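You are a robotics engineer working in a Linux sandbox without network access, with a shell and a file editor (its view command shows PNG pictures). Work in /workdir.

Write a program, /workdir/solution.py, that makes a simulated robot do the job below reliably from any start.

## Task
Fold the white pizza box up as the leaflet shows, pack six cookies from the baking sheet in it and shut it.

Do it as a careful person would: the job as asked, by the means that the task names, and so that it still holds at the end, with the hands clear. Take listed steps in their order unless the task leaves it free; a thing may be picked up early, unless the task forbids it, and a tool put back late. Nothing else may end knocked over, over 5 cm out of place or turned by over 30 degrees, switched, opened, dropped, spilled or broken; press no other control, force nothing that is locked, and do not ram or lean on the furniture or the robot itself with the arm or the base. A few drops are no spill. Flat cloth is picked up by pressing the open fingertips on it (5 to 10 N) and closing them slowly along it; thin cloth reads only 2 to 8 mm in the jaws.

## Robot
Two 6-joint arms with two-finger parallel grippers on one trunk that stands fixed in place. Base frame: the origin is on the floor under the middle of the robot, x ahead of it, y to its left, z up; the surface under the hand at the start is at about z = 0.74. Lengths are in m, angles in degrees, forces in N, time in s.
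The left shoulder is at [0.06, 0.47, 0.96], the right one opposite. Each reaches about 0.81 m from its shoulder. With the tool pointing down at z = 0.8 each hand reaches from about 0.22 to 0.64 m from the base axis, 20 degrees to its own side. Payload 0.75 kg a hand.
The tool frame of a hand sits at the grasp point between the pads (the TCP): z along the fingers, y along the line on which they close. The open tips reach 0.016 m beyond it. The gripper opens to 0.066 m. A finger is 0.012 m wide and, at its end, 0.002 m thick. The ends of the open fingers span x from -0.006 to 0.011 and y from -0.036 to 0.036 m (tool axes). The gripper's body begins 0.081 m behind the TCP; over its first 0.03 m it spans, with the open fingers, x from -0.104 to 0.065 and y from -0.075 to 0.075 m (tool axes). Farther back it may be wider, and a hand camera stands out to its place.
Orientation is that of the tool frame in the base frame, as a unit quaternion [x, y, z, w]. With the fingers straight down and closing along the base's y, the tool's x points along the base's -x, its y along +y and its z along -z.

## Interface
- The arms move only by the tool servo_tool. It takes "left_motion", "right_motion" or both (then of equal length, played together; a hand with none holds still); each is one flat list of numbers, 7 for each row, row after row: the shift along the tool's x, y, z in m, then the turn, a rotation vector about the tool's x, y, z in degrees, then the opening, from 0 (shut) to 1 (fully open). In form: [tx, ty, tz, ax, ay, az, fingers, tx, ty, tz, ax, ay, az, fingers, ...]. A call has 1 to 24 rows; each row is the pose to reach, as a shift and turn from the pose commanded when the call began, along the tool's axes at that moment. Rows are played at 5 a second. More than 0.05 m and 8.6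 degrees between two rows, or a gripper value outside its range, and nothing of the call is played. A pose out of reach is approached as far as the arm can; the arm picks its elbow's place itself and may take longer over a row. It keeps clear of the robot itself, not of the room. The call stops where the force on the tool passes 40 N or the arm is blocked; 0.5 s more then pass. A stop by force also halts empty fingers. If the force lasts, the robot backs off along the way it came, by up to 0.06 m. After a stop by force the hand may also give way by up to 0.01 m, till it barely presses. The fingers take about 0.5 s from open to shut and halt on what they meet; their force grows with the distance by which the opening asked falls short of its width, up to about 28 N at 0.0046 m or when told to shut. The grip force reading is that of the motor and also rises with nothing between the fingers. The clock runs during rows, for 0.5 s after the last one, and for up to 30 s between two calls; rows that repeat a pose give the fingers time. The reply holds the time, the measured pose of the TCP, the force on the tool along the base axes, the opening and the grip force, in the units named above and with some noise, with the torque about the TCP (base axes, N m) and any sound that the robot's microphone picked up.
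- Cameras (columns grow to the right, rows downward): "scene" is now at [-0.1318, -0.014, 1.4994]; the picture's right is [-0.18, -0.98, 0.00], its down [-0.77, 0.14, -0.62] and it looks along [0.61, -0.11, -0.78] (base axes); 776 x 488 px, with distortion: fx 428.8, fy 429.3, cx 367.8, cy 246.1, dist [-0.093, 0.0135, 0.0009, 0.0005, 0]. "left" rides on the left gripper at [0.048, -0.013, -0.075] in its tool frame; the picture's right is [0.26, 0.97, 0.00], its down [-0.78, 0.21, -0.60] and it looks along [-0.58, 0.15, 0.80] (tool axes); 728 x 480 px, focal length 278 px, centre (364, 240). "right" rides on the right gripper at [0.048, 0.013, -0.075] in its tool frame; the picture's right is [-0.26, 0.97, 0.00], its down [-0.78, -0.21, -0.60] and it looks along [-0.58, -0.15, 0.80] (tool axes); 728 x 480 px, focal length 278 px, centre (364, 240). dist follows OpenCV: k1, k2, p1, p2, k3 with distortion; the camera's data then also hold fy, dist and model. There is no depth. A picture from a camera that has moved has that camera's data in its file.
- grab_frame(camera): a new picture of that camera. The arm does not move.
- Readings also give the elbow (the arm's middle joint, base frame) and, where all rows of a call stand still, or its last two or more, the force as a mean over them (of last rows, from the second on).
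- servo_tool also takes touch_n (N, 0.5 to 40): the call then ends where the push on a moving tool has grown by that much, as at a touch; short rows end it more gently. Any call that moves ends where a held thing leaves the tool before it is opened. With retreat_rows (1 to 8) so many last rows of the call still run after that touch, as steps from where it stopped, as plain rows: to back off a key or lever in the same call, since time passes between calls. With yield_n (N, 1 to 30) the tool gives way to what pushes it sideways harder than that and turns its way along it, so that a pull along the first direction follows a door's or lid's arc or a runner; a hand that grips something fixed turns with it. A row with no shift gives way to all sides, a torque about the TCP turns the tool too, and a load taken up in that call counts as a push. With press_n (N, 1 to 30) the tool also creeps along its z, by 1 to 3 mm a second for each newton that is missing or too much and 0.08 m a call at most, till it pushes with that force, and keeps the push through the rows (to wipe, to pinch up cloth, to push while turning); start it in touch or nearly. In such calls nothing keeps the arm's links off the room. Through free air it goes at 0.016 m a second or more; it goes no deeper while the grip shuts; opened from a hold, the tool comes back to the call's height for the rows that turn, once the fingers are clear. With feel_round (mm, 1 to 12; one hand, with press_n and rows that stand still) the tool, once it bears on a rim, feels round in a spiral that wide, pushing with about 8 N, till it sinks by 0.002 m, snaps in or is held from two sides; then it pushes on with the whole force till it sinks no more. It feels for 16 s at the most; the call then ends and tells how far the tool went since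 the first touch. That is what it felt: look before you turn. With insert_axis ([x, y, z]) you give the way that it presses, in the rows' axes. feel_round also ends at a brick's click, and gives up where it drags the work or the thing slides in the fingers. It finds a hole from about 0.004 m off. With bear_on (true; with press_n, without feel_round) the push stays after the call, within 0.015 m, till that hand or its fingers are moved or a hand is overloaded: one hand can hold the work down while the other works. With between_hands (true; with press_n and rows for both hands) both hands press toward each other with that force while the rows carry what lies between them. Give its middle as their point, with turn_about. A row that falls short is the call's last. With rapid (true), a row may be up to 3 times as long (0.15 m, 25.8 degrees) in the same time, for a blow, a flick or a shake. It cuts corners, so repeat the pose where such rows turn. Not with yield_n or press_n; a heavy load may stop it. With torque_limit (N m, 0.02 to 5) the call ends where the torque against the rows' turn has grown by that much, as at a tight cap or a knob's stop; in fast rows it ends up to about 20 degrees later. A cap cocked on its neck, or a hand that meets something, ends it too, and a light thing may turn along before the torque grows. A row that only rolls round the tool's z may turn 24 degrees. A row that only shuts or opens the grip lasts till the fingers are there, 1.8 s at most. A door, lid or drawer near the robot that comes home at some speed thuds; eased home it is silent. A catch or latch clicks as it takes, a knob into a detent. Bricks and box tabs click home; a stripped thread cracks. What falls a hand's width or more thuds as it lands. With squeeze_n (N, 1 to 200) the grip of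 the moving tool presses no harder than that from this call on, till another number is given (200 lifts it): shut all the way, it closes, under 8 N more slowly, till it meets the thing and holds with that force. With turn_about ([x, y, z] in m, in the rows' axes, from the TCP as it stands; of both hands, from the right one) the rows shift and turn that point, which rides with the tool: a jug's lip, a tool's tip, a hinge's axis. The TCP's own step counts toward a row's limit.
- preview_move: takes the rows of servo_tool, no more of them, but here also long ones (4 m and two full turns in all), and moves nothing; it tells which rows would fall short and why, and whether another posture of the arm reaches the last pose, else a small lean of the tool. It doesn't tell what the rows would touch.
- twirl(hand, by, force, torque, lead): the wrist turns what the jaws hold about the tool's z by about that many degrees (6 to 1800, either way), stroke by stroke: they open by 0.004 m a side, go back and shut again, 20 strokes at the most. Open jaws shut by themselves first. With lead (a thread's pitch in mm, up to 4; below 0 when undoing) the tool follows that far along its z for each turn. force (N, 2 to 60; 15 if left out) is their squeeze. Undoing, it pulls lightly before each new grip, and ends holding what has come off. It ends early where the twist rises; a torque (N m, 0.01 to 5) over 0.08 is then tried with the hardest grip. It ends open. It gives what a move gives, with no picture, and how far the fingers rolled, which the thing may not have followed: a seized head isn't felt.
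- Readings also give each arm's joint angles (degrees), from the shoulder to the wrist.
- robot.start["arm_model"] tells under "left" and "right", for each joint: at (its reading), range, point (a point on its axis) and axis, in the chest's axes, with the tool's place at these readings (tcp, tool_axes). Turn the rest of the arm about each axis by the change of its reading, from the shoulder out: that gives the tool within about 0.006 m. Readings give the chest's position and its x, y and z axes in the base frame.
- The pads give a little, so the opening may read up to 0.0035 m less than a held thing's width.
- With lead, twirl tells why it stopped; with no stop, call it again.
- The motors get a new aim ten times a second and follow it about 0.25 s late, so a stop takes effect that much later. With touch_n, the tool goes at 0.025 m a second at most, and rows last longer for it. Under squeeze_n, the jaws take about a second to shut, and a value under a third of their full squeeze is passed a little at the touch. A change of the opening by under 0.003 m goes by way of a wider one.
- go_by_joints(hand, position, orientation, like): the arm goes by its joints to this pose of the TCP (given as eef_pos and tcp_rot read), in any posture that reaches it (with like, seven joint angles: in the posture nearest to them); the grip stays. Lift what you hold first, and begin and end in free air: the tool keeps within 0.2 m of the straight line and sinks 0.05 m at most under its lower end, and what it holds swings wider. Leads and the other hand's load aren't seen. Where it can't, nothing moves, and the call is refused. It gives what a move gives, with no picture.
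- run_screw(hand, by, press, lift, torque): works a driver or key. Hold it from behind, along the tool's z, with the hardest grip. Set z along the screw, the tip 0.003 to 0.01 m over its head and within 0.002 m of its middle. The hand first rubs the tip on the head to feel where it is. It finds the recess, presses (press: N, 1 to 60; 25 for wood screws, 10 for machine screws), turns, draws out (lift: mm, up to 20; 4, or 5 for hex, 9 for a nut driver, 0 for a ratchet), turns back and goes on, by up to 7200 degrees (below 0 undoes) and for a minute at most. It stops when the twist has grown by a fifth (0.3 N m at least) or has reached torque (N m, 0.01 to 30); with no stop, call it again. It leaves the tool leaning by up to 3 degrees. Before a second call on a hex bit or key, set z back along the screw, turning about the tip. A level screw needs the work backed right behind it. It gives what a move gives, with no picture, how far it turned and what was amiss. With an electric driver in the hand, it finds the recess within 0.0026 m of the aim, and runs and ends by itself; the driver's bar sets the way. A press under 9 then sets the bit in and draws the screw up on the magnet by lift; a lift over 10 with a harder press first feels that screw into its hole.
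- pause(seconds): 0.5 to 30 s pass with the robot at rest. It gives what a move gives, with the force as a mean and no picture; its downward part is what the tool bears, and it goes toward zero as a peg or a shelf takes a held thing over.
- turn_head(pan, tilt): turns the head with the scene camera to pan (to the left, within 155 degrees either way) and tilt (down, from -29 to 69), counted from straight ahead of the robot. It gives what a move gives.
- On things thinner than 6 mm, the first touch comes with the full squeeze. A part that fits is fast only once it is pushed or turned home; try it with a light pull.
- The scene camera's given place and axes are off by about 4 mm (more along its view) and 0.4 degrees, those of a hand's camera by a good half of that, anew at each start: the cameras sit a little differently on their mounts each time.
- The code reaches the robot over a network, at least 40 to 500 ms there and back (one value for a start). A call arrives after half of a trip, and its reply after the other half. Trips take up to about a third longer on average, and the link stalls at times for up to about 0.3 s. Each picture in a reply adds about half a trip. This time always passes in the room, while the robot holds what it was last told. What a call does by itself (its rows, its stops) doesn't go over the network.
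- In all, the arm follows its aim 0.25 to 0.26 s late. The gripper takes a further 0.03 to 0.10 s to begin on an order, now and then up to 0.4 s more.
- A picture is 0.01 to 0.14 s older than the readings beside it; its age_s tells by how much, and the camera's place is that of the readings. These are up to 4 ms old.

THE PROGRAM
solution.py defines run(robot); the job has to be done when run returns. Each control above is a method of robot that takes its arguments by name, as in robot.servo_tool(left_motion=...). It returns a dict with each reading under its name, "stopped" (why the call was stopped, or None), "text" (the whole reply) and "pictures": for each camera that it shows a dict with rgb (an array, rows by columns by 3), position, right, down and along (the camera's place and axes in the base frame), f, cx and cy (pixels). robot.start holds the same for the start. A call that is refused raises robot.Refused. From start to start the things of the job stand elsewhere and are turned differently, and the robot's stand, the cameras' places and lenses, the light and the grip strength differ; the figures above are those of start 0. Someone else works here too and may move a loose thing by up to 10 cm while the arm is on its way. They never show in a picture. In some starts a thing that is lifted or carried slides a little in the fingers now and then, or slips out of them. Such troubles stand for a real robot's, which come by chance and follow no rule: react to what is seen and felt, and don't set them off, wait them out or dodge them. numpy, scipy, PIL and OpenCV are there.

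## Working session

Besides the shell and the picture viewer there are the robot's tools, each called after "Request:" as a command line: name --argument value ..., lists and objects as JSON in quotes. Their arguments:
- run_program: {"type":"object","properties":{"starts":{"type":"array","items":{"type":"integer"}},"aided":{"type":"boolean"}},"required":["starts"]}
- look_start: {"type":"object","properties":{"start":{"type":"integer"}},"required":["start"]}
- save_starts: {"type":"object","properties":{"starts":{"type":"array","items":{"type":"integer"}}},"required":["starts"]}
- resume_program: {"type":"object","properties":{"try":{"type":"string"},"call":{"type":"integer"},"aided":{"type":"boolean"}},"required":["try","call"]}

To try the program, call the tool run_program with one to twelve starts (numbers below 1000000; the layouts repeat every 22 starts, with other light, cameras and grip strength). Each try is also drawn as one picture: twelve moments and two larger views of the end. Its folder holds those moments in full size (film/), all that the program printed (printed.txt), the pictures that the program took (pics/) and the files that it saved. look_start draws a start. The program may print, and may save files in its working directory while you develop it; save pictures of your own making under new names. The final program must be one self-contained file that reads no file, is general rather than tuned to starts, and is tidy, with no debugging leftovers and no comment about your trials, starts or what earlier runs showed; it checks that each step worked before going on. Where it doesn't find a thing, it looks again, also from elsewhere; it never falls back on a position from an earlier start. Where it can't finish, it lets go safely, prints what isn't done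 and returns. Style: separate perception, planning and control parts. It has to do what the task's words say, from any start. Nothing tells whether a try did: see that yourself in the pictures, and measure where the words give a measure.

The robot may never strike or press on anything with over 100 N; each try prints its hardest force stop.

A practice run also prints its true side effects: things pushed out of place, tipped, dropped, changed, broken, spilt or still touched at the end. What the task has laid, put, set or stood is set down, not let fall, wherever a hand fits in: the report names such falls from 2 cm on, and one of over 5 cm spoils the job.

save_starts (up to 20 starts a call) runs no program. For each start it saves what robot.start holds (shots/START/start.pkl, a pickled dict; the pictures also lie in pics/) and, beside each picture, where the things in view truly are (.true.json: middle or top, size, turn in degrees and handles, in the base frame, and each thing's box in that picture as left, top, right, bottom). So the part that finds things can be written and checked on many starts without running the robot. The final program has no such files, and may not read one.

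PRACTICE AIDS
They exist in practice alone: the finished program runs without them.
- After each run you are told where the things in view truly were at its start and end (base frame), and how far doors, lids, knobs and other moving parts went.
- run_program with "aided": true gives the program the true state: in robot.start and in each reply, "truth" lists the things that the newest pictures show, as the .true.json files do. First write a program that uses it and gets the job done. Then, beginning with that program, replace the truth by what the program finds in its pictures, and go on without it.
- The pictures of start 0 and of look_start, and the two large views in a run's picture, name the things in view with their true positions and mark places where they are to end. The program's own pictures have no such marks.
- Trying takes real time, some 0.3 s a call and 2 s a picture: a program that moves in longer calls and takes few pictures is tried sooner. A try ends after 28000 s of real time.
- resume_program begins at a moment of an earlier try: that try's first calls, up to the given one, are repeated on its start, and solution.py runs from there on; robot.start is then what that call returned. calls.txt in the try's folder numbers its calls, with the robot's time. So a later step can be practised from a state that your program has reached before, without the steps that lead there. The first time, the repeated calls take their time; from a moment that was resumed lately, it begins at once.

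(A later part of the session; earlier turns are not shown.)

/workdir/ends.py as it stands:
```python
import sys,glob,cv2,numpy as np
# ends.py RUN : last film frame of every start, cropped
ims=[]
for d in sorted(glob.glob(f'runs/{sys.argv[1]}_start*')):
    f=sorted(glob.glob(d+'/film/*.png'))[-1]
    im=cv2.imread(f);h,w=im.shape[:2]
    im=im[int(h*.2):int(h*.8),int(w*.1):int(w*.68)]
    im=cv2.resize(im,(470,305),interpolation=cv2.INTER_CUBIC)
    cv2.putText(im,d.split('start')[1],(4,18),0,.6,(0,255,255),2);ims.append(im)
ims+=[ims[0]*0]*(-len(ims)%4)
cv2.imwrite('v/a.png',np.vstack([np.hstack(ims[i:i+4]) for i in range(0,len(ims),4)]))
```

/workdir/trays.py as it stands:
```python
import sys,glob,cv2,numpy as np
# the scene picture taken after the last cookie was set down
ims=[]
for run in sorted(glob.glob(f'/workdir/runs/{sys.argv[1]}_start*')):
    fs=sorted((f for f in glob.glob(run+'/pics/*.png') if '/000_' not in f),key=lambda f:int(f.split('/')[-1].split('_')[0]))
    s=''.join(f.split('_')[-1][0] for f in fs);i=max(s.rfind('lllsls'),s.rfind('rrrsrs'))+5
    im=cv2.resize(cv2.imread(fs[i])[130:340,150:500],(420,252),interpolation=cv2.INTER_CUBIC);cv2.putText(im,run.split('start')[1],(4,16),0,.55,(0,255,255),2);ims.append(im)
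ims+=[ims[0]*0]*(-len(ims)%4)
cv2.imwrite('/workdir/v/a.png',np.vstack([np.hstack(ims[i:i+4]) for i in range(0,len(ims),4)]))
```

View /workdir/v/a.png

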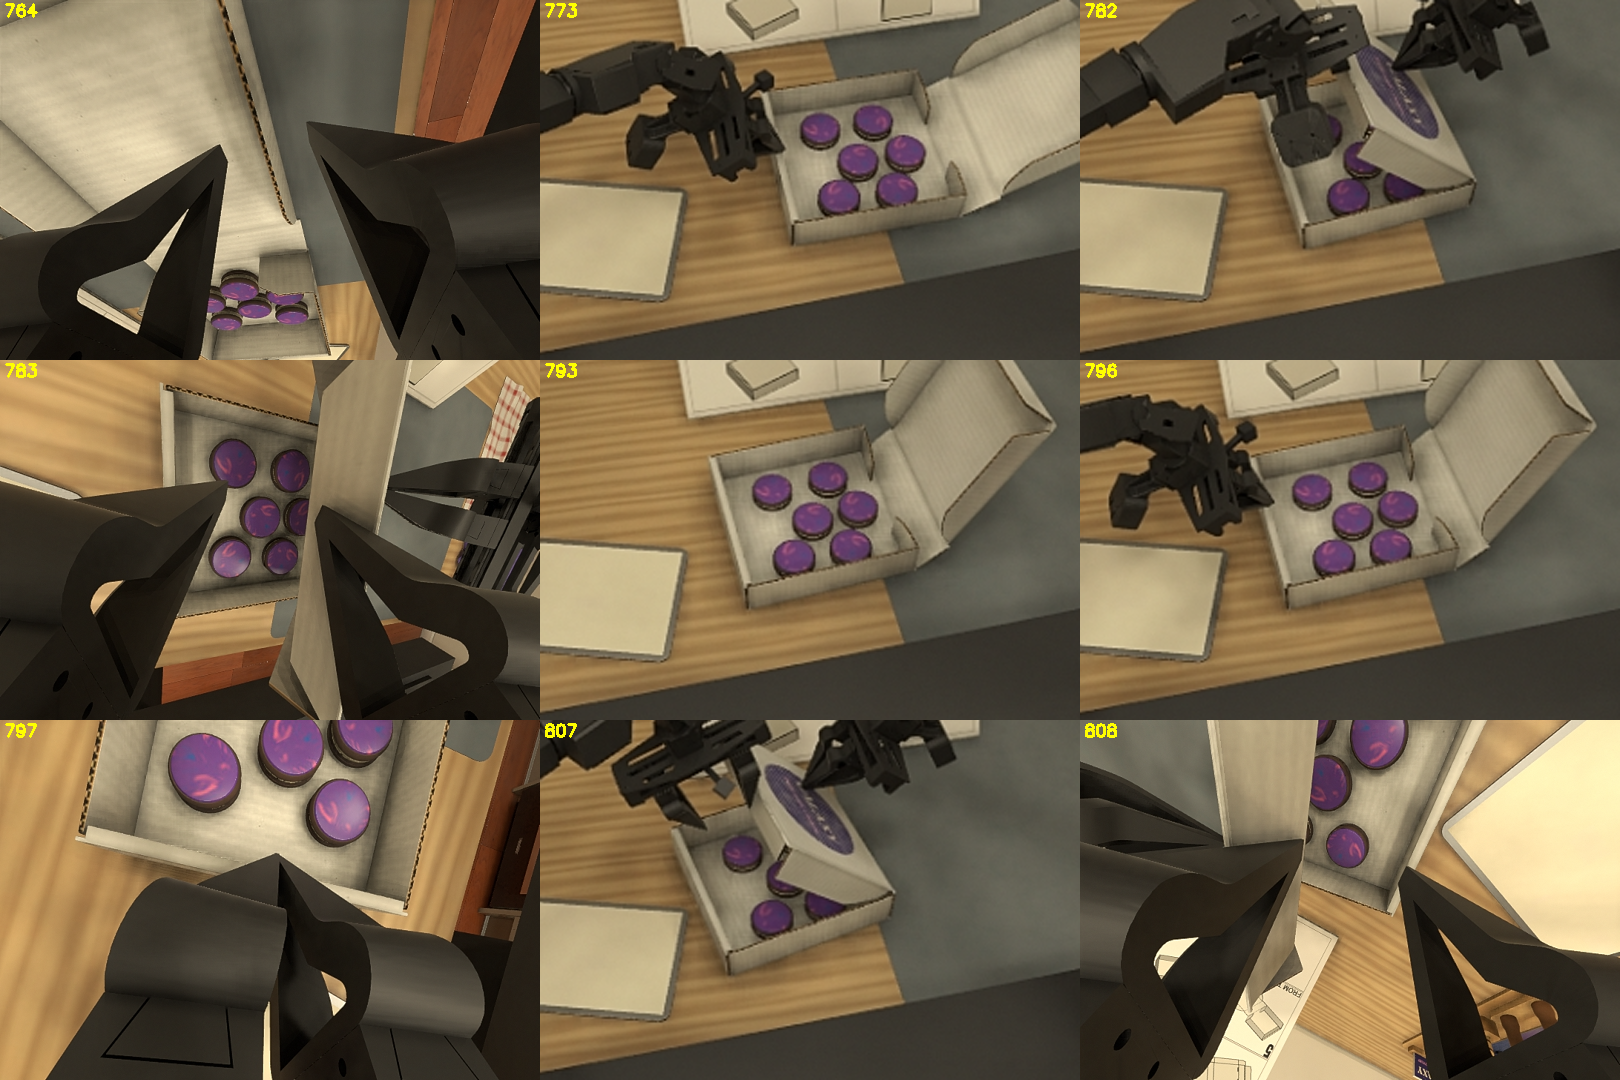

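```bash
cd /workdir && cmp job.py solution.py && echo same && python3 ends.py 081 && cp v/a.png v/ends081.png && python3 trays.py 081 && cp v/a.png v/trays081.png; wc -l solution.py
```

```text
same
2444 solution.py
```

```bash
cd /workdir && grep -n "^def \|^class \|    def " src/e_job.py
```

```text
22:class Unfinished(Exception):
26:def front_guesses():
33:def lid_guesses(flap, lowest=0, highest=186):
39:class Job:
40:    def __init__(self, robot):
52:    def box(self):
55:    def angle(self, *names):
58:    def steps(self):
70:    def persist(self, what, done, act, tries, guesses=tuple):
84:    def stand_clear(self):
92:    def look_afresh(self, what, guesses):
106:    def travel(self, arm, pose, hold=1):
110:    def park(self, arm):
116:    def make_way_for(self, arm):
119:    def approach(self, plan, hover=None, alone=True):
136:    def pinch(self, arm, pose, squeeze=200):
141:    def arrange(self, cost_at):
163:    def survey(self):
172:    def calibrate(self):
182:    def take_sight(self, arm, x, y, z, yaw, lean):
194:    def take_tap(self, arm, y, lead):
207:    def fold_sides(self):
211:    def fold_lid_edges(self):
215:    def raising_cost(self, name, box):
227:    def fold_up(self, name, goal):
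229:        def act():
244:        def done():
249:    def lever_up(self, name):
270:    def stroke(self, arm, lever, name):
285:        def pose(angle, shift, force):
288:        def load(angle):
304:    def seat(self, arm, lever, roll, press):
318:    def overbend(self, plan, name):
329:    def flatten(self, name):
343:    def fold_ears(self):
347:    def fold_ear(self, name):
350:        def cost_at(box):
353:        def act():
377:    def unpin(self):
381:    def fold_front(self):
382:        def act():
390:        def locked():
395:    def scoop_front(self):
411:    def roll_front(self):
433:    def squeeze_front(self, poses):
442:    def lock_front(self):
462:    def approach_rim(self):
468:    def firm_front(self, down):
473:    def press_front_home(self, down, stages):
489:    def pack(self):
495:    def place_tray(self):
499:    def take_stock(self):
511:    def seek_cookies(self, arm, y):
520:    def pack_one(self):
540:    def move_cookie(self, take, top, put, goal):
557:    def spot_cookie(self, arm, top, leeway):
563:    def straddle_cookie(self, arm, top, grip):
571:    def deliver_cookie(self, put, top):
589:    def carry_cookie(self, arm, above, down):
598:    def set_cookie_down(self, arm, pose):
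610:    def close_lid(self):
613:        def act():
625:    def anchor(self):
630:    def raise_lid(self, flap):
641:    def sweep_lid(self):
650:    def tuck_lid(self, flap):
683:def run(robot):
```

View /workdir/v/ends081.png

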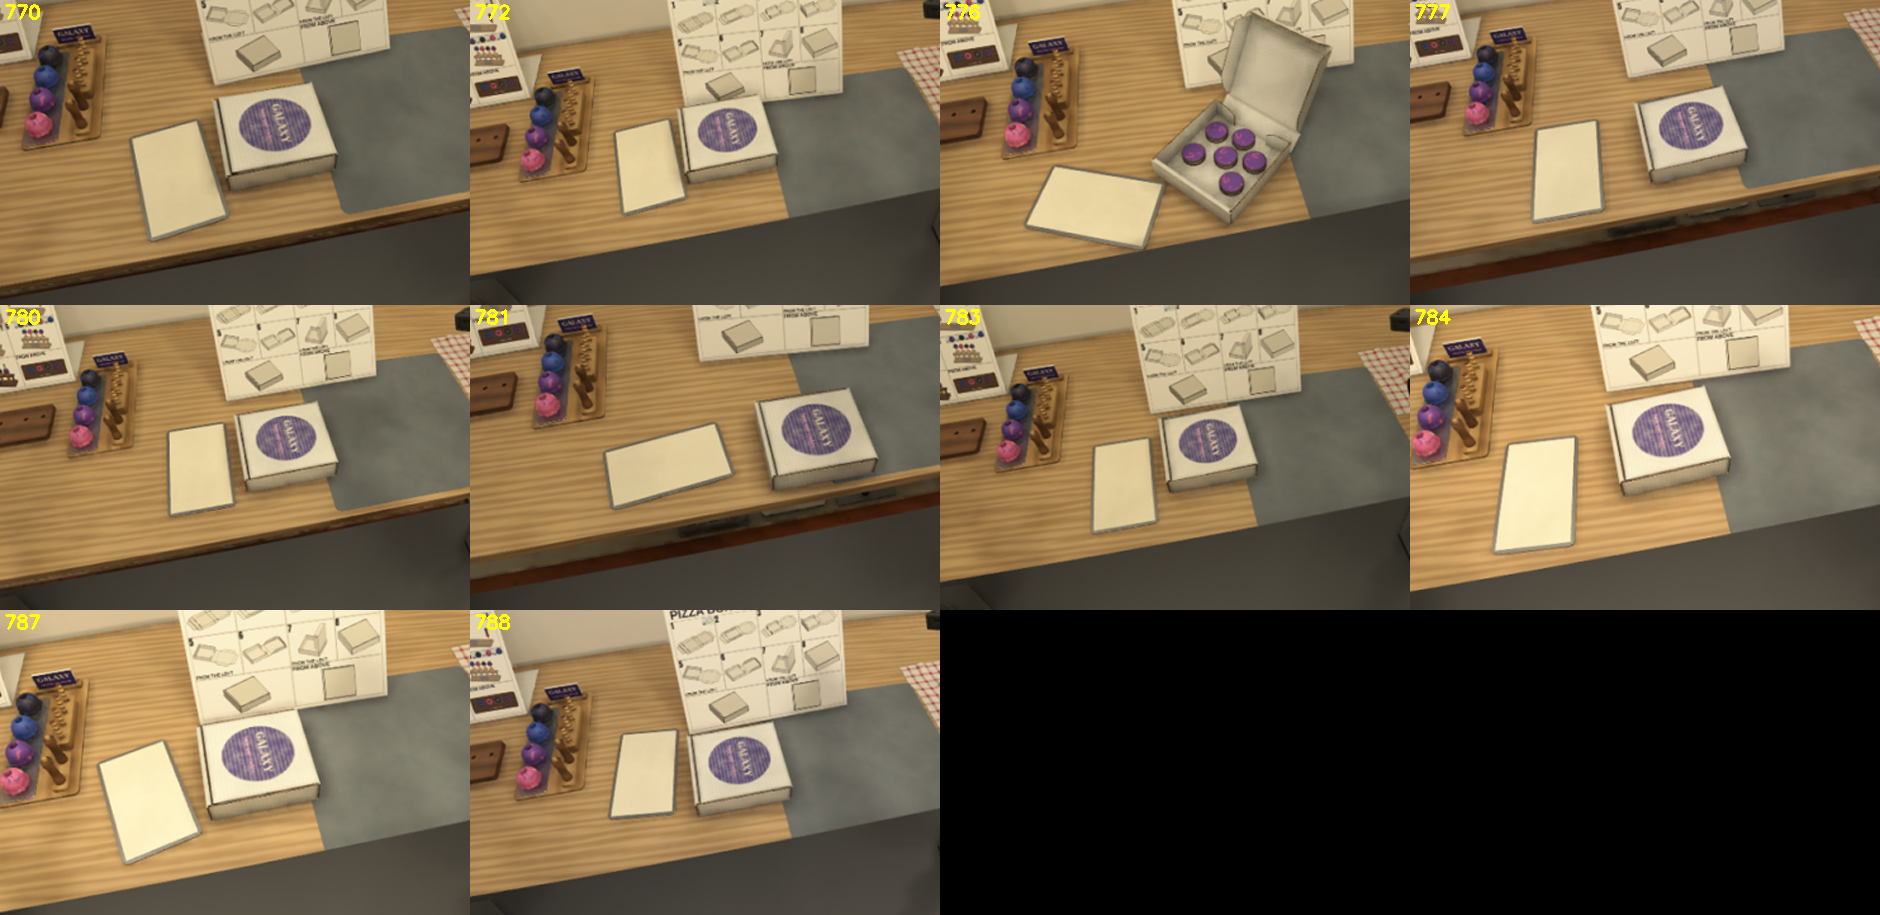

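View /workdir/v/trays081.png

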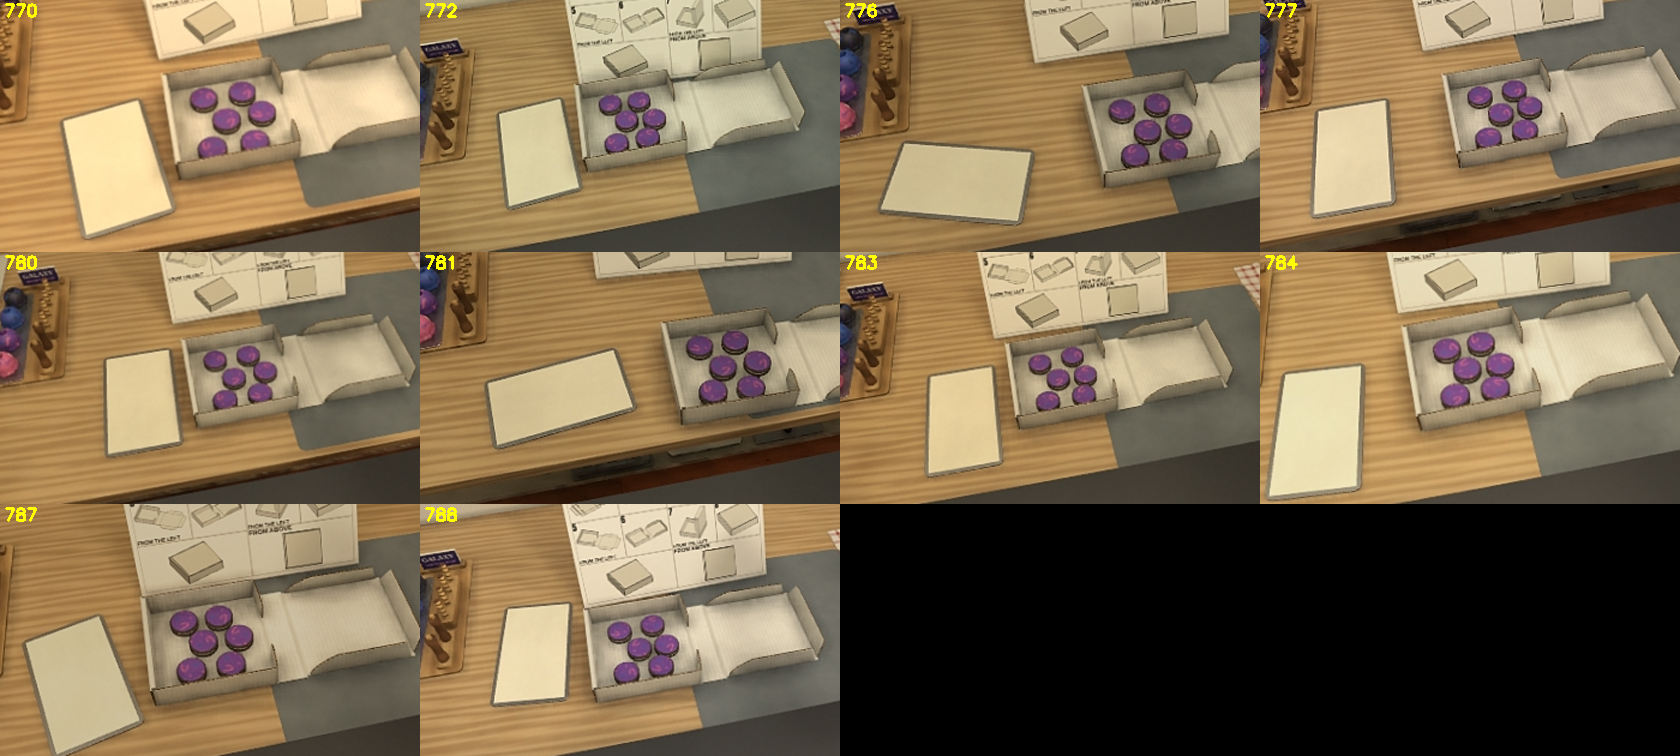

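```bash
cd /workdir && cat src/e_job.py
```

```text
# ============================================================================
# The job
# ============================================================================

# Where each hand's camera looks at the blank from, to calibrate its arm: a point (mm on the box), a yaw and a lean.
SIGHTS = {"right": [(0, 30, 190, 0, 0), (20, -60, 110, 0, 0), (-50, 20, 110, 70, 15), (40, 60, 110, -60, 0),
                    (-30, 240, 110, -100, 0), (-20, 150, 120, 180, 10)],
          "left": [(0, -150, 190, 90, 0), (30, -190, 120, 90, 0), (0, -120, 120, 140, 25), (50, -150, 120, 40, 10),
                   (0, -80, 140, 180, 15)]}

# A flat flap follows the finger only if that reaches the table and lies flat on its edge. These are tried in turn:
# the hand's dip and twist, the pinning finger's distance from the crease (mm), the squeeze and the push (N).
FIRST_LIFTS = [(3.6, 0, 13, 14, 17), (3.8, 2, 9, 20, 21), (4.6, -2, 13, 14, 17), (3.6, 0, 20, 20, 21),
               (5.2, 2, 9, 20, 21), (2.9, 0, 9, 14, 17), (4.2, -3, 9, 20, 21), (3.6, 3, 13, 14, 17)]

# Locking the front wall, step by step: the push on its rim, and the squeeze and opening of the jaws that hold it.
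LOCKING = [(10, 9, 0), (18, 9, 0), (26, 9, 0), (27, 4, 0), (28, 4, 0.014)]
FIRMING = [(10, 9, 0.026), (20, 9, 0.026), (27, 9, 0.026)]


class Unfinished(Exception):
    """A step could not be done in several tries."""


def front_guesses():
    """Shapes in which the front wall may rest: leaning out with the inner wall loose, or upright and rolled in."""
    loose = [(front, bend) for front in range(0, 76, 5) for bend in range(0, 141, 10) if front > 25 or bend < 30]
    return [{"front": front, "rim": bend * (0.4 + bend / 1700), "inner": bend * (0.6 - bend / 1700)}
            for front, bend in loose + list(itertools.product((85, 90, 95), (170, 180)))]


def lid_guesses(flap, lowest=0, highest=186):
    """Shapes of the back wall and the lid, whose flap stands square once it is inside the tray."""
    return [{"lid": lid, "back": back, "flap": flap if back + lid < 170 else 90}
            for back in range(0, 91, 5) for lid in range(-6, 97, 4) if lowest <= back + lid <= highest]


class Job:
    def __init__(self, robot):
        self.link = Link(robot)
        self.arms = self.left, self.right = Arm(self.link, "left"), Arm(self.link, "right")
        self.eyes = Eyes(self.link, self.arms)
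        self.planner = Planner(self.eyes.table, self.left, self.right)
        self.misses, self.bends = Counter(), Counter()
        self.pressed_home = self.tray_placed = self.tray_full = False
        self.vacated = []       # places on the baking sheet from which the right hand has taken a cookie
        self.laid = []          # places in the tray (mm) where a cookie has been set down and still lies
        self.tidyings = 0

    @property
    def box(self):
        return self.eyes.box

    def angle(self, *names):
        return sum(self.box.angles[name] for name in names)

    def steps(self):
        return {"finding the flat box": self.survey,
                "calibrating the arms": self.calibrate,
                "folding the sides up": self.fold_sides,
                "folding the ears in": self.fold_ears,
                "folding and locking the front wall": self.fold_front,
                "folding the lid's wings and flap": self.fold_lid_edges,
                "packing six cookies": self.pack,
                "shutting the lid": self.close_lid}

    # --- trying, looking and getting about ---

    def persist(self, what, done, act, tries, guesses=tuple):
        """Act until `done`; after a setback get clear, look afresh with these guesses, and go on from there."""
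        for _ in range(tries):
            if done():
                return
            try:
                act()
            except Setback as setback:
                print(f"{what}: {setback}")
                self.stand_clear()
                self.look_afresh(what, guesses())
        if not done():
            raise Unfinished(what)

    def stand_clear(self):
        """The left hand goes first, since the right may be holding the box down for it."""
        for arm in self.arms * 2:
            if not arm.parked:
                arm.withdraw()
            with contextlib.suppress(Setback):
                self.park(arm)

    def look_afresh(self, what, guesses):
        others = [angles_between(name, -2, 100, 4) for name in CREASES if self.angle(name) > 3
                  and name not in ("rim", "inner") and "ear" not in name
                  and not any(name in options[0] for options in guesses)]
        for y, more in ((None, []), (0, []), (200, []), (None, others), (100, others)):
            with contextlib.suppress(Setback):
                if y is not None:
                    height = (self.box.top() - TABLE) / MM + 90
                    plan = self.planner.leaning(self.right, self.box, [(x, y, height) for x in (0, 50, -50)], (180, 0))
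                    self.travel(self.right, plan.poses(self.box)[0])
                self.eyes.look(None if y is None else self.right, list(guesses) + more, 6)
                return
        raise Unfinished(f"{what}: the box cannot be made out")

    def travel(self, arm, pose, hold=1):
        height = TABLE + 0.25 if self.box is None else max(TABLE + 0.09, self.box.top() + 0.045)
        arm.travel(pose, height, hold)

    def park(self, arm):
        if not arm.parked:
            side = 1 if arm is self.left else -1
            self.travel(arm, Pose(vec(0.29, side * 0.46, 0.99), rot_z(-side * 30) @ DOWN, press=0), hold=0)
            arm.parked = True

    def make_way_for(self, arm):
        self.park(self.left if arm is self.right else self.right)

    def approach(self, plan, hover=None, alone=True):
        """Go to a plan's first pose, look again from there, and give its poses for the box as it is now."""
        if plan.cost >= 100:
            raise Setback("out of reach")
        if alone:
            self.make_way_for(plan.arm)
        for _ in range(3):
            before = self.box
            self.travel(plan.arm, (hover(before) if hover else plan.poses(before)[0])._replace(press=0))
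            self.eyes.look(plan.arm)
            poses = plan.poses(self.box)
            if math.dist(before.middle, self.box.middle) < 0.012 and abs(before.yaw - self.box.yaw) < 4:
                return poses
            if self.planner.strain(plan.arm, poses) > max(plan.cost, 10) + 15:
                break
        raise Setback("the box has been moved")

    def pinch(self, arm, pose, squeeze=200):
        arm.reach(pose._replace(press=0))
        if not 0.3 * MM < arm.shut(squeeze) < 6 * MM:
            raise Setback("the fingers missed the card")

    def arrange(self, cost_at):
        """Move the box, if need be, to where the next manoeuvre is easy."""
        plan = self.planner.place(self.box, cost_at)
        if plan is None:
            return
        arm, poses = plan.arm, self.approach(plan)
        if poses[1].press:
            arm.move([shifted(poses[1], UP * 8 * MM, press=0), shifted(poses[1], UP * MM, press=6, lever=0)])
            arm.move([shifted(poses[2], UP * MM, press=6)], step=0.006, hold=3)
            arm.lift(UP * 0.05)
            shift, spin = poses[2].tip - poses[1].tip, 0
        else:
            self.pinch(arm, poses[1])
            arm.move([shifted(poses[2], UP * MM, opening=0)], step=0.012, swing=3)
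            arm.let_go(0.05, 0.04)
            spin = turn_of(poses[2].axes @ poses[1].axes.T)[2]
            shift = poses[2].tip + rot_z(spin) @ (self.box.middle - poses[1].tip) - self.box.middle
        self.eyes.box = self.box.placed(self.box.x + shift[0], self.box.y + shift[1], self.box.yaw + spin)
        self.eyes.look(arm, give=5)

    # --- finding the blank and calibrating the arms ---

    def survey(self):
        for arm in self.arms:
            self.park(arm)
        for pan, tilt in ((-12, 54), (15, 54), (-35, 54), (-12, 42)):
            self.link.call("turn_head", pan=pan, tilt=tilt)
            if self.eyes.find_blank():
                return
        raise Unfinished("finding the flat box")

    def calibrate(self):
        for arm, tap_y in ((self.right, 30), (self.left, -128)):
            views = SIGHTS[arm.hand]
            todo, calibration = itertools.cycle(views), self.eyes.calibrations[arm]
            self.persist(f"calibrating the {arm.hand} arm", lambda: len(calibration.sights) >= len(views) - 1,
                         lambda: self.take_sight(arm, *next(todo)), 12)
            leads = itertools.count(0, 4 * MM)
            self.persist(f"touching down with the {arm.hand} hand", lambda: calibration.taps,
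                         lambda: self.take_tap(arm, tap_y, next(leads)), 5)

    def take_sight(self, arm, x, y, z, yaw, lean):
        points = [(x + dx, y + dy, z) for dy in (0, 40, -40) for dx in (0, 45, -45)]
        plan = self.planner.leaning(arm, self.box, points, [yaw + 180], lean)
        if plan.cost < 30:
            self.make_way_for(arm)
            self.travel(arm, plan.poses(self.box)[0]._replace(opening=OPEN))
            before = self.box
            self.eyes.look()
            if math.dist(before.middle, self.box.middle) < 3 * MM and abs(before.yaw - self.box.yaw) < 0.7:
                self.eyes.box = before
            self.eyes.sight(arm)

    def take_tap(self, arm, y, lead):
        """Feel for the card's surface, starting `lead` above where it is expected."""
        down = self.approach(self.planner.pin(arm, self.box, y))[1]
        arm.move([shifted(down, UP * (lead + 9 * MM), press=0)])
        for depth in np.arange(-lead, 9 * MM, 4 * MM):
            arm.move([shifted(down, -UP * depth, press=12, lever=0)], step=0.005, hold=2)
            if arm.true_pose().tip[2] > down.tip[2] - depth - 3 * MM:
                break
        self.eyes.calibrations[arm].tap(down.tip[2])
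        arm.move([shifted(down, UP * rise, press=0) for rise in (0.004, 0.03)])

    # --- sides, wings and flap ---

    def fold_sides(self):
        for name in sorted(SIDES, key=lambda side: self.raising_cost(side, self.box)):
            self.fold_up(name, 80)

    def fold_lid_edges(self):
        for name, goal in (("left wing", 88), ("flap", 68), ("right wing", 88)):
            self.fold_up(name, goal)

    def raising_cost(self, name, box):
        """After strokes that did nothing, the box is better set square to the robot.

        Strokes on the lid's flap make the box creep toward its front, so it needs room there.
        """
        cost = self.planner.overbend(box.bent({name: max(60, box.angles[name])}), name, quick=True).cost
        if box.angles[name] < 48:
            cost += self.planner.lever(box, name).cost + 0.2 * min(4, self.misses[name]) * abs(box.yaw - 180)
            if name == "flap":
                cost += self.planner.crowding(box.placed(*box.at(0, -30, 0)[:2], box.yaw))
        return cost

    def fold_up(self, name, goal):
        """Lever a panel off the table, then bend it far enough past upright to spring back to the goal."""
        def act():
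            now = self.angle(name)
            if now >= 72 and self.bends[name] and "wing" in name:
                self.arrange(lambda box: self.planner.flatten(box, name).cost)
                self.flatten(name)
            else:
                self.arrange(functools.partial(self.raising_cost, name))
                plan = self.planner.overbend(self.box, name) if now >= 48 else None
                if not plan or now < plan.option[1] - 17:
                    self.lever_up(name)
                    return
                self.overbend(plan, name)
            if not done() and self.angle(name) < now + 2:
                raise Setback("it has bent no farther")

        def done():
            return self.bends[name] and self.angle(name) >= goal - 2 * min(4, self.bends[name])

        self.persist(f"folding the {name} up", done, act, 36, lambda: [angles_between(name, 0, 110)])

    def lever_up(self, name):
        plan = self.planner.lever(self.box, name)
        arm, lever = plan.arm, Lever(self.box, name, plan.option[1:])
        hover = lever.pose(0, OPEN, 0.012)
        here = arm.aim()
        if math.dist(here.tip, hover.tip) > 0.04 or np.linalg.norm(turn_of(here.axes.T @ hover.axes)) > 10:
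            self.approach(plan, lambda box: Lever(box, name, plan.option[1:]).pose(0, OPEN, 0.02))
            lever = Lever(self.box, name, plan.option[1:])
        try:
            self.stroke(arm, lever, name)
        except Stopped:
            self.misses[name, "force"] += 1
        here = arm.aim()
        arm.move([shifted(here, UP * 4 * MM, press=0), shifted(here, UP * 6 * MM, opening=OPEN),
                  lever.pose(0, OPEN, 0.012)], hold=0)
        highest = 14 if lever.angle < 3 else 50 if lever.angle < 12 else 85
        try:
            self.eyes.look(arm, [angles_between(name, max(0, lever.angle - 5), highest, 2)])
        finally:
            self.misses[name] += self.angle(name) < (3 if lever.angle < 3 else lever.angle + 2)

    def stroke(self, arm, lever, name):
        """One roll of the hand; the flap springs part of the way back after it."""
        flat, low = lever.angle < 3, lever.angle < 7.5
        dip, lever.twist, inset, squeeze, press = (FIRST_LIFTS[self.misses[name] % len(FIRST_LIFTS)] if flat else
                                                   (2.4, 0, 26, 9, 16) if low else (1.7, 0, 26, 7, 15))
        roll, lever.inset = -dip, min(lever.inset, inset * MM)
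        press *= max(0.7, 0.88 ** self.misses[name, "force"])
        self.seat(arm, lever, roll, press)
        far = lever.axes[:, 0] @ outward(arm, lever.origin)
        inward = MM * (4 + 2 * far if flat else 2 + 2 * max(0, far) * low)
        peak = 26 + lever.angle if flat else 95 if lever.angle < 12 else 125
        most_roll = lever.most_roll(arm, 0.055 if lever.angle < 12 else 0.035, inward)
        rolls, widths, _ = lever.stroke(roll, peak, most_roll)
        grip = max(widths[-1] - (0.021 if flat else 0.014), 0.012)

        def pose(angle, shift, force):
            return lever.pose(angle, np.interp(angle, rolls, widths), 0, shift)._replace(opening=grip, press=force)

        def load(angle):
            return press + max(0, angle) * (0.45 if flat else 0.17)

        if flat:
            arm.move([pose(roll, 0, press)], hold=3, squeeze_n=8)
        arm.move([pose(roll, inward, press)], hold=2 if flat else 3, squeeze_n=squeeze)
        slid = np.clip(widths[0] - arm.width(), -4 * MM, (12 if flat else 4) * MM)
        widths, inward = widths - slid, inward - max(0, slid - 4 * MM) / 2
        end = rolls[-1]
        up = (np.r_[roll + 0.4 * np.arange(1, 7), np.arange(roll + 3.4, end - 0.5, 1.2), end] if flat
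              else np.r_[roll + 1, roll + 2.5, np.arange(roll + 4.5, end - 1, 3), end])
        arm.move([pose(angle, inward, load(angle)) for angle in up], hold=1 if flat else 4)
        down = np.linspace(end, roll + 3, int(end / 6) + 2)[1:]
< truncated lines 301-383 >
...f self.angle("front") < 28 and self.angle("rim", "inner") < 60:
                self.arrange(lambda box: sum(plan.cost for plan in self.planner.scoop(box)))
                self.scoop_front()
            else:
                self.arrange(lambda box: sum(plan.cost for plan in self.planner.roll(box, quick=True)))
                self.roll_front()

        def locked():
            return self.pressed_home and self.angle("front") > 83 and self.angle("rim", "inner") > 160

        self.persist("folding the front wall and locking it", locked, act, 9, lambda: [front_guesses()])

    def scoop_front(self):
        lift, scoop = self.planner.scoop(self.box)
        grip = self.approach(lift)[1]
        poses = scoop.poses(self.box)
        self.pinch(self.right, grip)
        grip = grip._replace(opening=0)
        self.right.move([shifted(grip, UP * 0.036)], step=0.012)
        self.travel(self.left, poses[0])
        self.left.move(poses[1:3], step=0.012)
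        self.right.move([shifted(grip, UP * MM)], step=0.012)
        self.left.move(poses[3:7], step=0.02)
        self.left.move(poses[7:], step=0.02, hold=3)
        self.left.move([poses[-2], poses[-3], backed(poses[-3], 0.05)], hold=0)
        self.right.let_go(0.055, 0.04)
        self.eyes.look(self.left, [angles_between("front", 0, 70)], 5)

    def roll_front(self):
        hold, roll, _ = self.planner.roll(self.box)
        left, right = self.left, self.right
        grip = self.approach(hold)[1]
        self.pinch(right, grip)
        right.move([shifted(grip, -UP * MM, opening=0, lever=0)], hold=2)
        self.eyes.look(give=6)
        poses = self.approach(roll, alone=False)
        way, self.link.clicks, self.pressed_home = poses[:-4], 0, False
        left.push(way[1:5], step=0.008, swing=4, squeeze_n=200)
        for first in range(5, len(way) - 2, 2):
            left.push(way[first:min(first + 2, len(way) - 2)], step=0.008, swing=4)
        left.descend(way[-2:], step=0.008, swing=4)
        self.squeeze_front(poses[-4:])
        squeezing = left.aim()
        right.move([grip._replace(opening=0, press=0)])
        right.let_go(0.055, 0.04)
        left.descend([shifted(squeezing, -UP * 1.5 * MM)], step=0.004)
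        self.eyes.box = self.box.bent({"front": 90, "rim": 90, "inner": 88, "left side": 89, "right side": 89})
        self.lock_front()
        self.eyes.look(left, [front_guesses()])

    def squeeze_front(self, poses):
        """Shut the rolled wall between the left hand's fingers; a finger that rose would drag it open again."""
        for attempt in range(2):
            self.left.descend(poses[attempt:2], step=0.005, swing=4, hold=2, squeeze_n=200)
            self.left.descend(poses[2:], step=0.004)
            if 0.006 < self.left.shut() < 0.0105:
                return
        raise Setback("the inner wall did not roll in")

    def lock_front(self):
        """The right hand presses the wall home by its rim, while the left keeps it shut."""
        left, right, rounds = self.left, self.right, 0
        for inward in vec(0, -2.5, 2.5, 0) * MM:
            with contextlib.suppress(Setback):
                self.eyes.look(right)
            with contextlib.suppress(Setback):
                down = shifted(self.approach_rim(), self.box.axes[:, 1] * inward)
                self.pressed_home = self.press_front_home(down, LOCKING)
                rounds += 1
                if self.link.clicks:
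                    self.firm_front(down)
            if self.pressed_home:
                break
            left.shut()
            right.lift(UP * 0.03)
        self.pressed_home |= rounds >= 2
        right.lift(UP * 0.035 + self.box.axes[:, 1] * 0.06)
        left.let_go(0.04 if self.link.clicks else OPEN, 0.06)

    def approach_rim(self):
        """The right hand comes from the lid's side, since the straight way may lead through the left hand."""
        plan = self.planner.lock(self.box, self.left.body())
        self.travel(self.right, shifted(plan.poses(self.box)[0], self.box.axes @ vec(0, 0.08, 0.025)), hold=0)
        return self.approach(plan, alone=False)[1]

    def firm_front(self, down):
        """The tabs click before they are right in: press once more, nearer to the rim's inner edge."""
        self.right.lift(UP * 8 * MM)
        self.press_front_home(shifted(down, self.box.axes[:, 1] * 3 * MM), FIRMING)

    def press_front_home(self, down, stages):
        """Press harder while the left hand's grip eases; True if the tabs are heard or felt to go into their slots."""
        left, right, grip, depths = self.left, self.right, None, []
        right.reach(shifted(down, UP * 5 * MM, press=0))
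        for press, *eased in stages:
            if eased != grip:
                squeeze, opening = grip = eased
                left.push([left.aim()._replace(opening=opening)], hold=2, squeeze_n=squeeze)
            right.push([down._replace(press=press)], hold=2)
            depths.append(down.tip[2] - right.true_pose().tip[2])
            if not -5 * MM < depths[-1] < 8 * MM:
                raise Stopped("the finger missed the rim")
        return bool(self.link.clicks or depths[-1] > min(2.5 * MM, depths[1] + 2.3 * MM))

    # --- cookies ---

    def pack(self):
        self.persist("placing the tray for packing", lambda: self.tray_placed, self.place_tray, 3)
        self.persist("packing six cookies", lambda: self.tray_full, self.pack_one, 26)
        if self.eyes.overturned:
            print("packing six cookies: one that fell lies upside down in the box")

    def place_tray(self):
        self.arrange(lambda box: self.planner.packing_cost(box) + self.planner.closing_cost(box))
        self.tray_placed = True

    def take_stock(self):
        """The cookies in the tray, and those outside it."""
        for arm in self.arms:
            self.park(arm)
        self.eyes.count_cookies(self.eyes.look().views[0])
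        for arm, y in ((self.right, 0), (self.left, -170)):
            if len(self.eyes.cookies) < 6:
                self.seek_cookies(arm, y)
        box, cookies = self.box, self.eyes.cookies
        self.laid = [place for place in self.laid if room_at(slot_tops(box, [place])[0], cookies) <= ASTRAY]
        return [top for top in cookies if box.holds(top)], [top for top in cookies if not box.holds(top)]

    def seek_cookies(self, arm, y):
        """Look with a hand's camera for cookies that the tray's walls hide from the scene camera."""
        plan = self.planner.leaning(arm, self.box, [(x, y, 170) for x in (0, 50)], (180, 0, 90))
        if plan.cost < 30:
            self.travel(arm, plan.poses(self.box)[0]._replace(opening=OPEN))
            below = slot_tops(self.box, [(0, y)])[0]
            self.eyes.add_fallen(self.eyes.discs_near(self.eyes.hand_view(arm)[0], below, 0.16))
            self.park(arm)

    def pack_one(self):
        """Lay a stray cookie in the tray properly, or else fetch the next one."""
        (inside, loose), box = self.take_stock(), self.box
        transfer = self.planner.tidy(box, inside, self.laid) if self.tidyings < 6 else None
        if transfer:
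            self.tidyings += 1
        elif len(inside) >= 6:
            self.tray_full = True
            return
        elif loose:
            transfer = self.planner.fill(box, inside, loose, self.vacated)
        else:
            self.misses["cookies"] += 1
            raise (Setback if self.misses["cookies"] < 3 else Unfinished)(f"only {len(inside)} cookies can be seen")
        self.move_cookie(*transfer)
        if box.holds(transfer.goal):
            self.laid.append(box.local(transfer.goal)[:2])
        if transfer.take.arm is self.right and transfer.take.cost < 8 and not box.holds(transfer.top):
            self.vacated.append(transfer.top)

    def move_cookie(self, take, top, put, goal):
        arm = take.arm
        self.travel(arm, take.poses(top)[0]._replace(opening=OPEN))
        top = self.spot_cookie(arm, top, 0.025)
        take = self.planner.within_reach(take, top)
        above, grip = take.poses(top)
        self.straddle_cookie(arm, top, grip._replace(opening=0.06 if self.box.holds(top) else OPEN))
        if not 0.045 < arm.shut(9, 0.04) < 0.053:
            raise Setback("the cookie is not between the fingers")
        try:
            self.deliver_cookie(put, goal + UP * COOKIE_RADIUS * abs(sin(put.option[0] - take.option[0])))
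        except Setback as setback:
            if arm.opening < 0.044 < arm.width() and not isinstance(setback, Slipped):
                self.travel(arm, above._replace(opening=None))
                self.set_cookie_down(arm, grip)
            raise

    def spot_cookie(self, arm, top, leeway):
        seen = self.eyes.cookies_near(self.eyes.hand_view(arm)[0], top, 0.07)
        if not seen or math.dist(seen[0], top) > leeway:
            raise Setback("the cookie is not where it was")
        return seen[0]

    def straddle_cookie(self, arm, top, grip):
        """Go down in short stages with a look before each, since a fingertip that lands hard on a cookie breaks it."""
        arm.reach(shifted(grip, UP * 25 * MM))
        self.spot_cookie(arm, top, 9 * MM)
        arm.move([shifted(grip, UP * 8 * MM)], step=5 * MM)
        self.spot_cookie(arm, top, 9 * MM)
        arm.reach(grip)

    def deliver_cookie(self, put, top):
        """Carry the cookie over its place, and allow for where the box lies now and how the cookie sits in the jaws."""
        arm, before, view = put.arm, self.box, None
        self.carry_cookie(arm, *put.poses(top))
        with contextlib.suppress(Setback):
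            view = self.eyes.look(arm).views[1]
        if arm.width() < 0.044:
            raise Setback("the cookie has slipped out of the fingers")
        if before.holds(top):
            top = self.box.at(*before.local(top))
        if math.dist(before.middle, self.box.middle) > 0.012:
            self.travel(arm, put.poses(top)[0]._replace(opening=None))
        elif view:
            held = top + arm.true_pose().tip - put.poses(top)[1].tip
            for seen in self.eyes.cookies_near(view, held, 0.045)[:1]:
                top = top - np.clip(seen - held, -6 * MM, 6 * MM)
        self.set_cookie_down(arm, put.poses(top)[1])

    def carry_cookie(self, arm, above, down):
        """From one place in the tray to another, a cookie need only clear the other cookies."""
        if self.box.holds(arm.aim().tip) and self.box.holds(down.tip):
            low = shifted(down, UP * 2 * COOKIE_HEIGHT, opening=None)
            arm.move([shifted(arm.aim(), UP * 2 * COOKIE_HEIGHT)])
            arm.travel(low, low.tip[2])
        else:
            self.travel(arm, above._replace(opening=None))

    def set_cookie_down(self, arm, pose):
        down = pose._replace(opening=None)
        arm.move([shifted(down, UP * (arm.aim().tip - down.tip)[2])], hold=0)
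        arm.reach(shifted(down, UP * 7 * MM), step=0.015)
        with contextlib.suppress(Stopped):
            arm.move([down], step=1.5 * MM, touch_n=6)
        here = arm.aim()
        arm.move([here._replace(opening=0.056)], hold=2)
        arm.move([shifted(here, UP * 0.065)], hold=0)

    # --- lid ---

    def close_lid(self):
        flap = self.angle("flap")

        def act():
            if self.angle("back", "lid") < 20:
                self.arrange(self.planner.closing_cost)
            self.anchor()
            if self.angle("back", "lid") < 20:
                self.raise_lid(flap)
            self.sweep_lid()
            self.tuck_lid(flap)

        self.persist("shutting the lid", lambda: self.angle("back", "lid") > 174 and self.angle("back") > 78, act, 4,
                     lambda: [lid_guesses(flap)])

    def anchor(self):
        down = self.approach(self.planner.anchor(self.box))[1]
        self.left.reach(shifted(down, UP * 5 * MM, press=0))
        self.left.move([down])

    def raise_lid(self, flap):
        poses = self.approach(self.planner.raise_lid(self.box, self.left.body()), alone=False)
        self.pinch(self.right, poses[1], 8)
        self.right.move(poses[2:], step=0.015, swing=5, hold=5)
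        self.link.wait(5)
        self.right.move(poses[-2:4:-1], step=0.02, hold=0)
        self.right.let_go(0.03, 0.05)
        self.eyes.box = self.box.bent({"back": 30})
        self.park(self.right)
        self.eyes.look(None, [lid_guesses(flap, 0, 100)])

    def sweep_lid(self):
        poses = self.planner.sweep(self.box).poses(self.box)
        self.travel(self.right, poses[0])
        for part in (poses[1:5], poses[5:8], poses[8:11]):
            self.right.move(part, step=0.015, hold=2)
        self.left.lift(UP * 0.07 - self.box.axes[:, 1] * 0.08)
        self.right.move(poses[11:], step=0.01, hold=2)
        self.eyes.box = self.box.bent({"back": 90, "lid": sweep_stages(self.box)[-1][1] - 91})

    def tuck_lid(self, flap):
        left, right, expected = self.left, self.right, self.angle("back", "lid")
        plan = self.planner.tuck(self.box, right.body())
        left.travel(plan.poses(self.box)[0], TABLE + 0.15)
        self.eyes.look(left, [lid_guesses(flap, 120, 169)])
        if self.angle("back", "lid") < expected - 9:
            raise Setback("the wings did not go inside the tray")
        box = self.box
        poses, toward_lid = plan.poses(box), box.axes[:, 1]
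        left.move(poses[:1])
        left.reach(poses[1], 4 * MM, step=0.008)
        above, low, behind = self.planner.backstop(box, plan.body(box, 3)).poses(box)
        right.move([shifted(backed(right.aim(), 0.03), toward_lid * 0.04)], hold=0)
        right.travel(above, TABLE + 0.11, hold=0)
        right.move([low])
        right.reach(behind, step=0.008)
        for pose in poses[2:4] + poses[3:]:
            left.push([pose], step=0.005, hold=2)
        for ahead in (0.005, 0.012):
            if left.true_pose().tip[2] > poses[-1].tip[2] + 4 * MM:
                here = shifted(left.true_pose(), UP * 2 * MM - toward_lid * ahead)
                left.push([here, shifted(poses[-1], -toward_lid * ahead)], step=0.005, hold=2)
        self.link.wait(5)
        right.move([shifted(right.aim(), toward_lid * back + UP * rise) for back, rise in ((0.01, 0), (0.03, 0.08))])
        left.push([left.aim()._replace(press=5)], hold=2)
        self.link.wait(20)
        left.lift(UP * 0.08)
        self.eyes.box = box.bent({"back": 90, "lid": 90, "flap": 90})
        for arm in self.arms:
            self.park(arm)
        self.eyes.look(None, [lid_guesses(flap)])


def run(robot):
    job = Job(robot)
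    steps = job.steps()
    for number, step in enumerate(steps.values()):
        try:
            step()
        except Exception as reason:     # whatever went wrong, the hands must still let go and get clear
            print(f"Gave up at: {reason}. Not done: {', '.join(list(steps)[number:])}.")
            break
    else:
        print("Done: the box is folded, packed with six cookies and shut.")
    job.stand_clear()
```

```bash
cd /workdir && ls -t *.py | head -30 && ls -t runs | head -30 && cat build.py && cat runs/081_start776/printed.txt | head -40 && ls runs/081_start776
```

```text
trays.py
solution.py
job.py
variant.py
dry2.py
probe1.py
tl.py
dry3.py
uz.py
t235.py
ends.py
uc.py
um.py
sh.py
devrun.py
ph.py
fl.py
t35.py
t34.py
t33.py
t32.py
t31.py
t30.py
ed.py
t24.py
t28.py
t27.py
t25.py
t26.py
mon2.py
081_start776
081_start777
081_start780
081_start772
081_start788
081_start781
081_start783
081_start770
081_start784
081_start787
080_start669
080_start782
080_start665
080_start675
080_start661
080_start663
080_start668
080_start664
080_start681
080_start679
080_start680
080_start786
079_start19
079_start10
079_start16
079_start21
079_start1
078_start15
078_start19
078_start3
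import glob
open('job.py','w').write(''.join(open(f).read() for f in sorted(glob.glob('/workdir/src/*.py'))).rstrip()+'\n')
folding the left wing up: it has bent no farther
folding the left wing up: it has bent no farther
packing six cookies: the cookie is not where it was
shutting the lid: the wings did not go inside the tray
shutting the lid: the wings did not go inside the tray
shutting the lid: the wings did not go inside the tray
shutting the lid: the wings did not go inside the tray
Gave up at: shutting the lid. Not done: shutting the lid.
calls.txt
film
film.png
pics
printed.txt
solution.py
```

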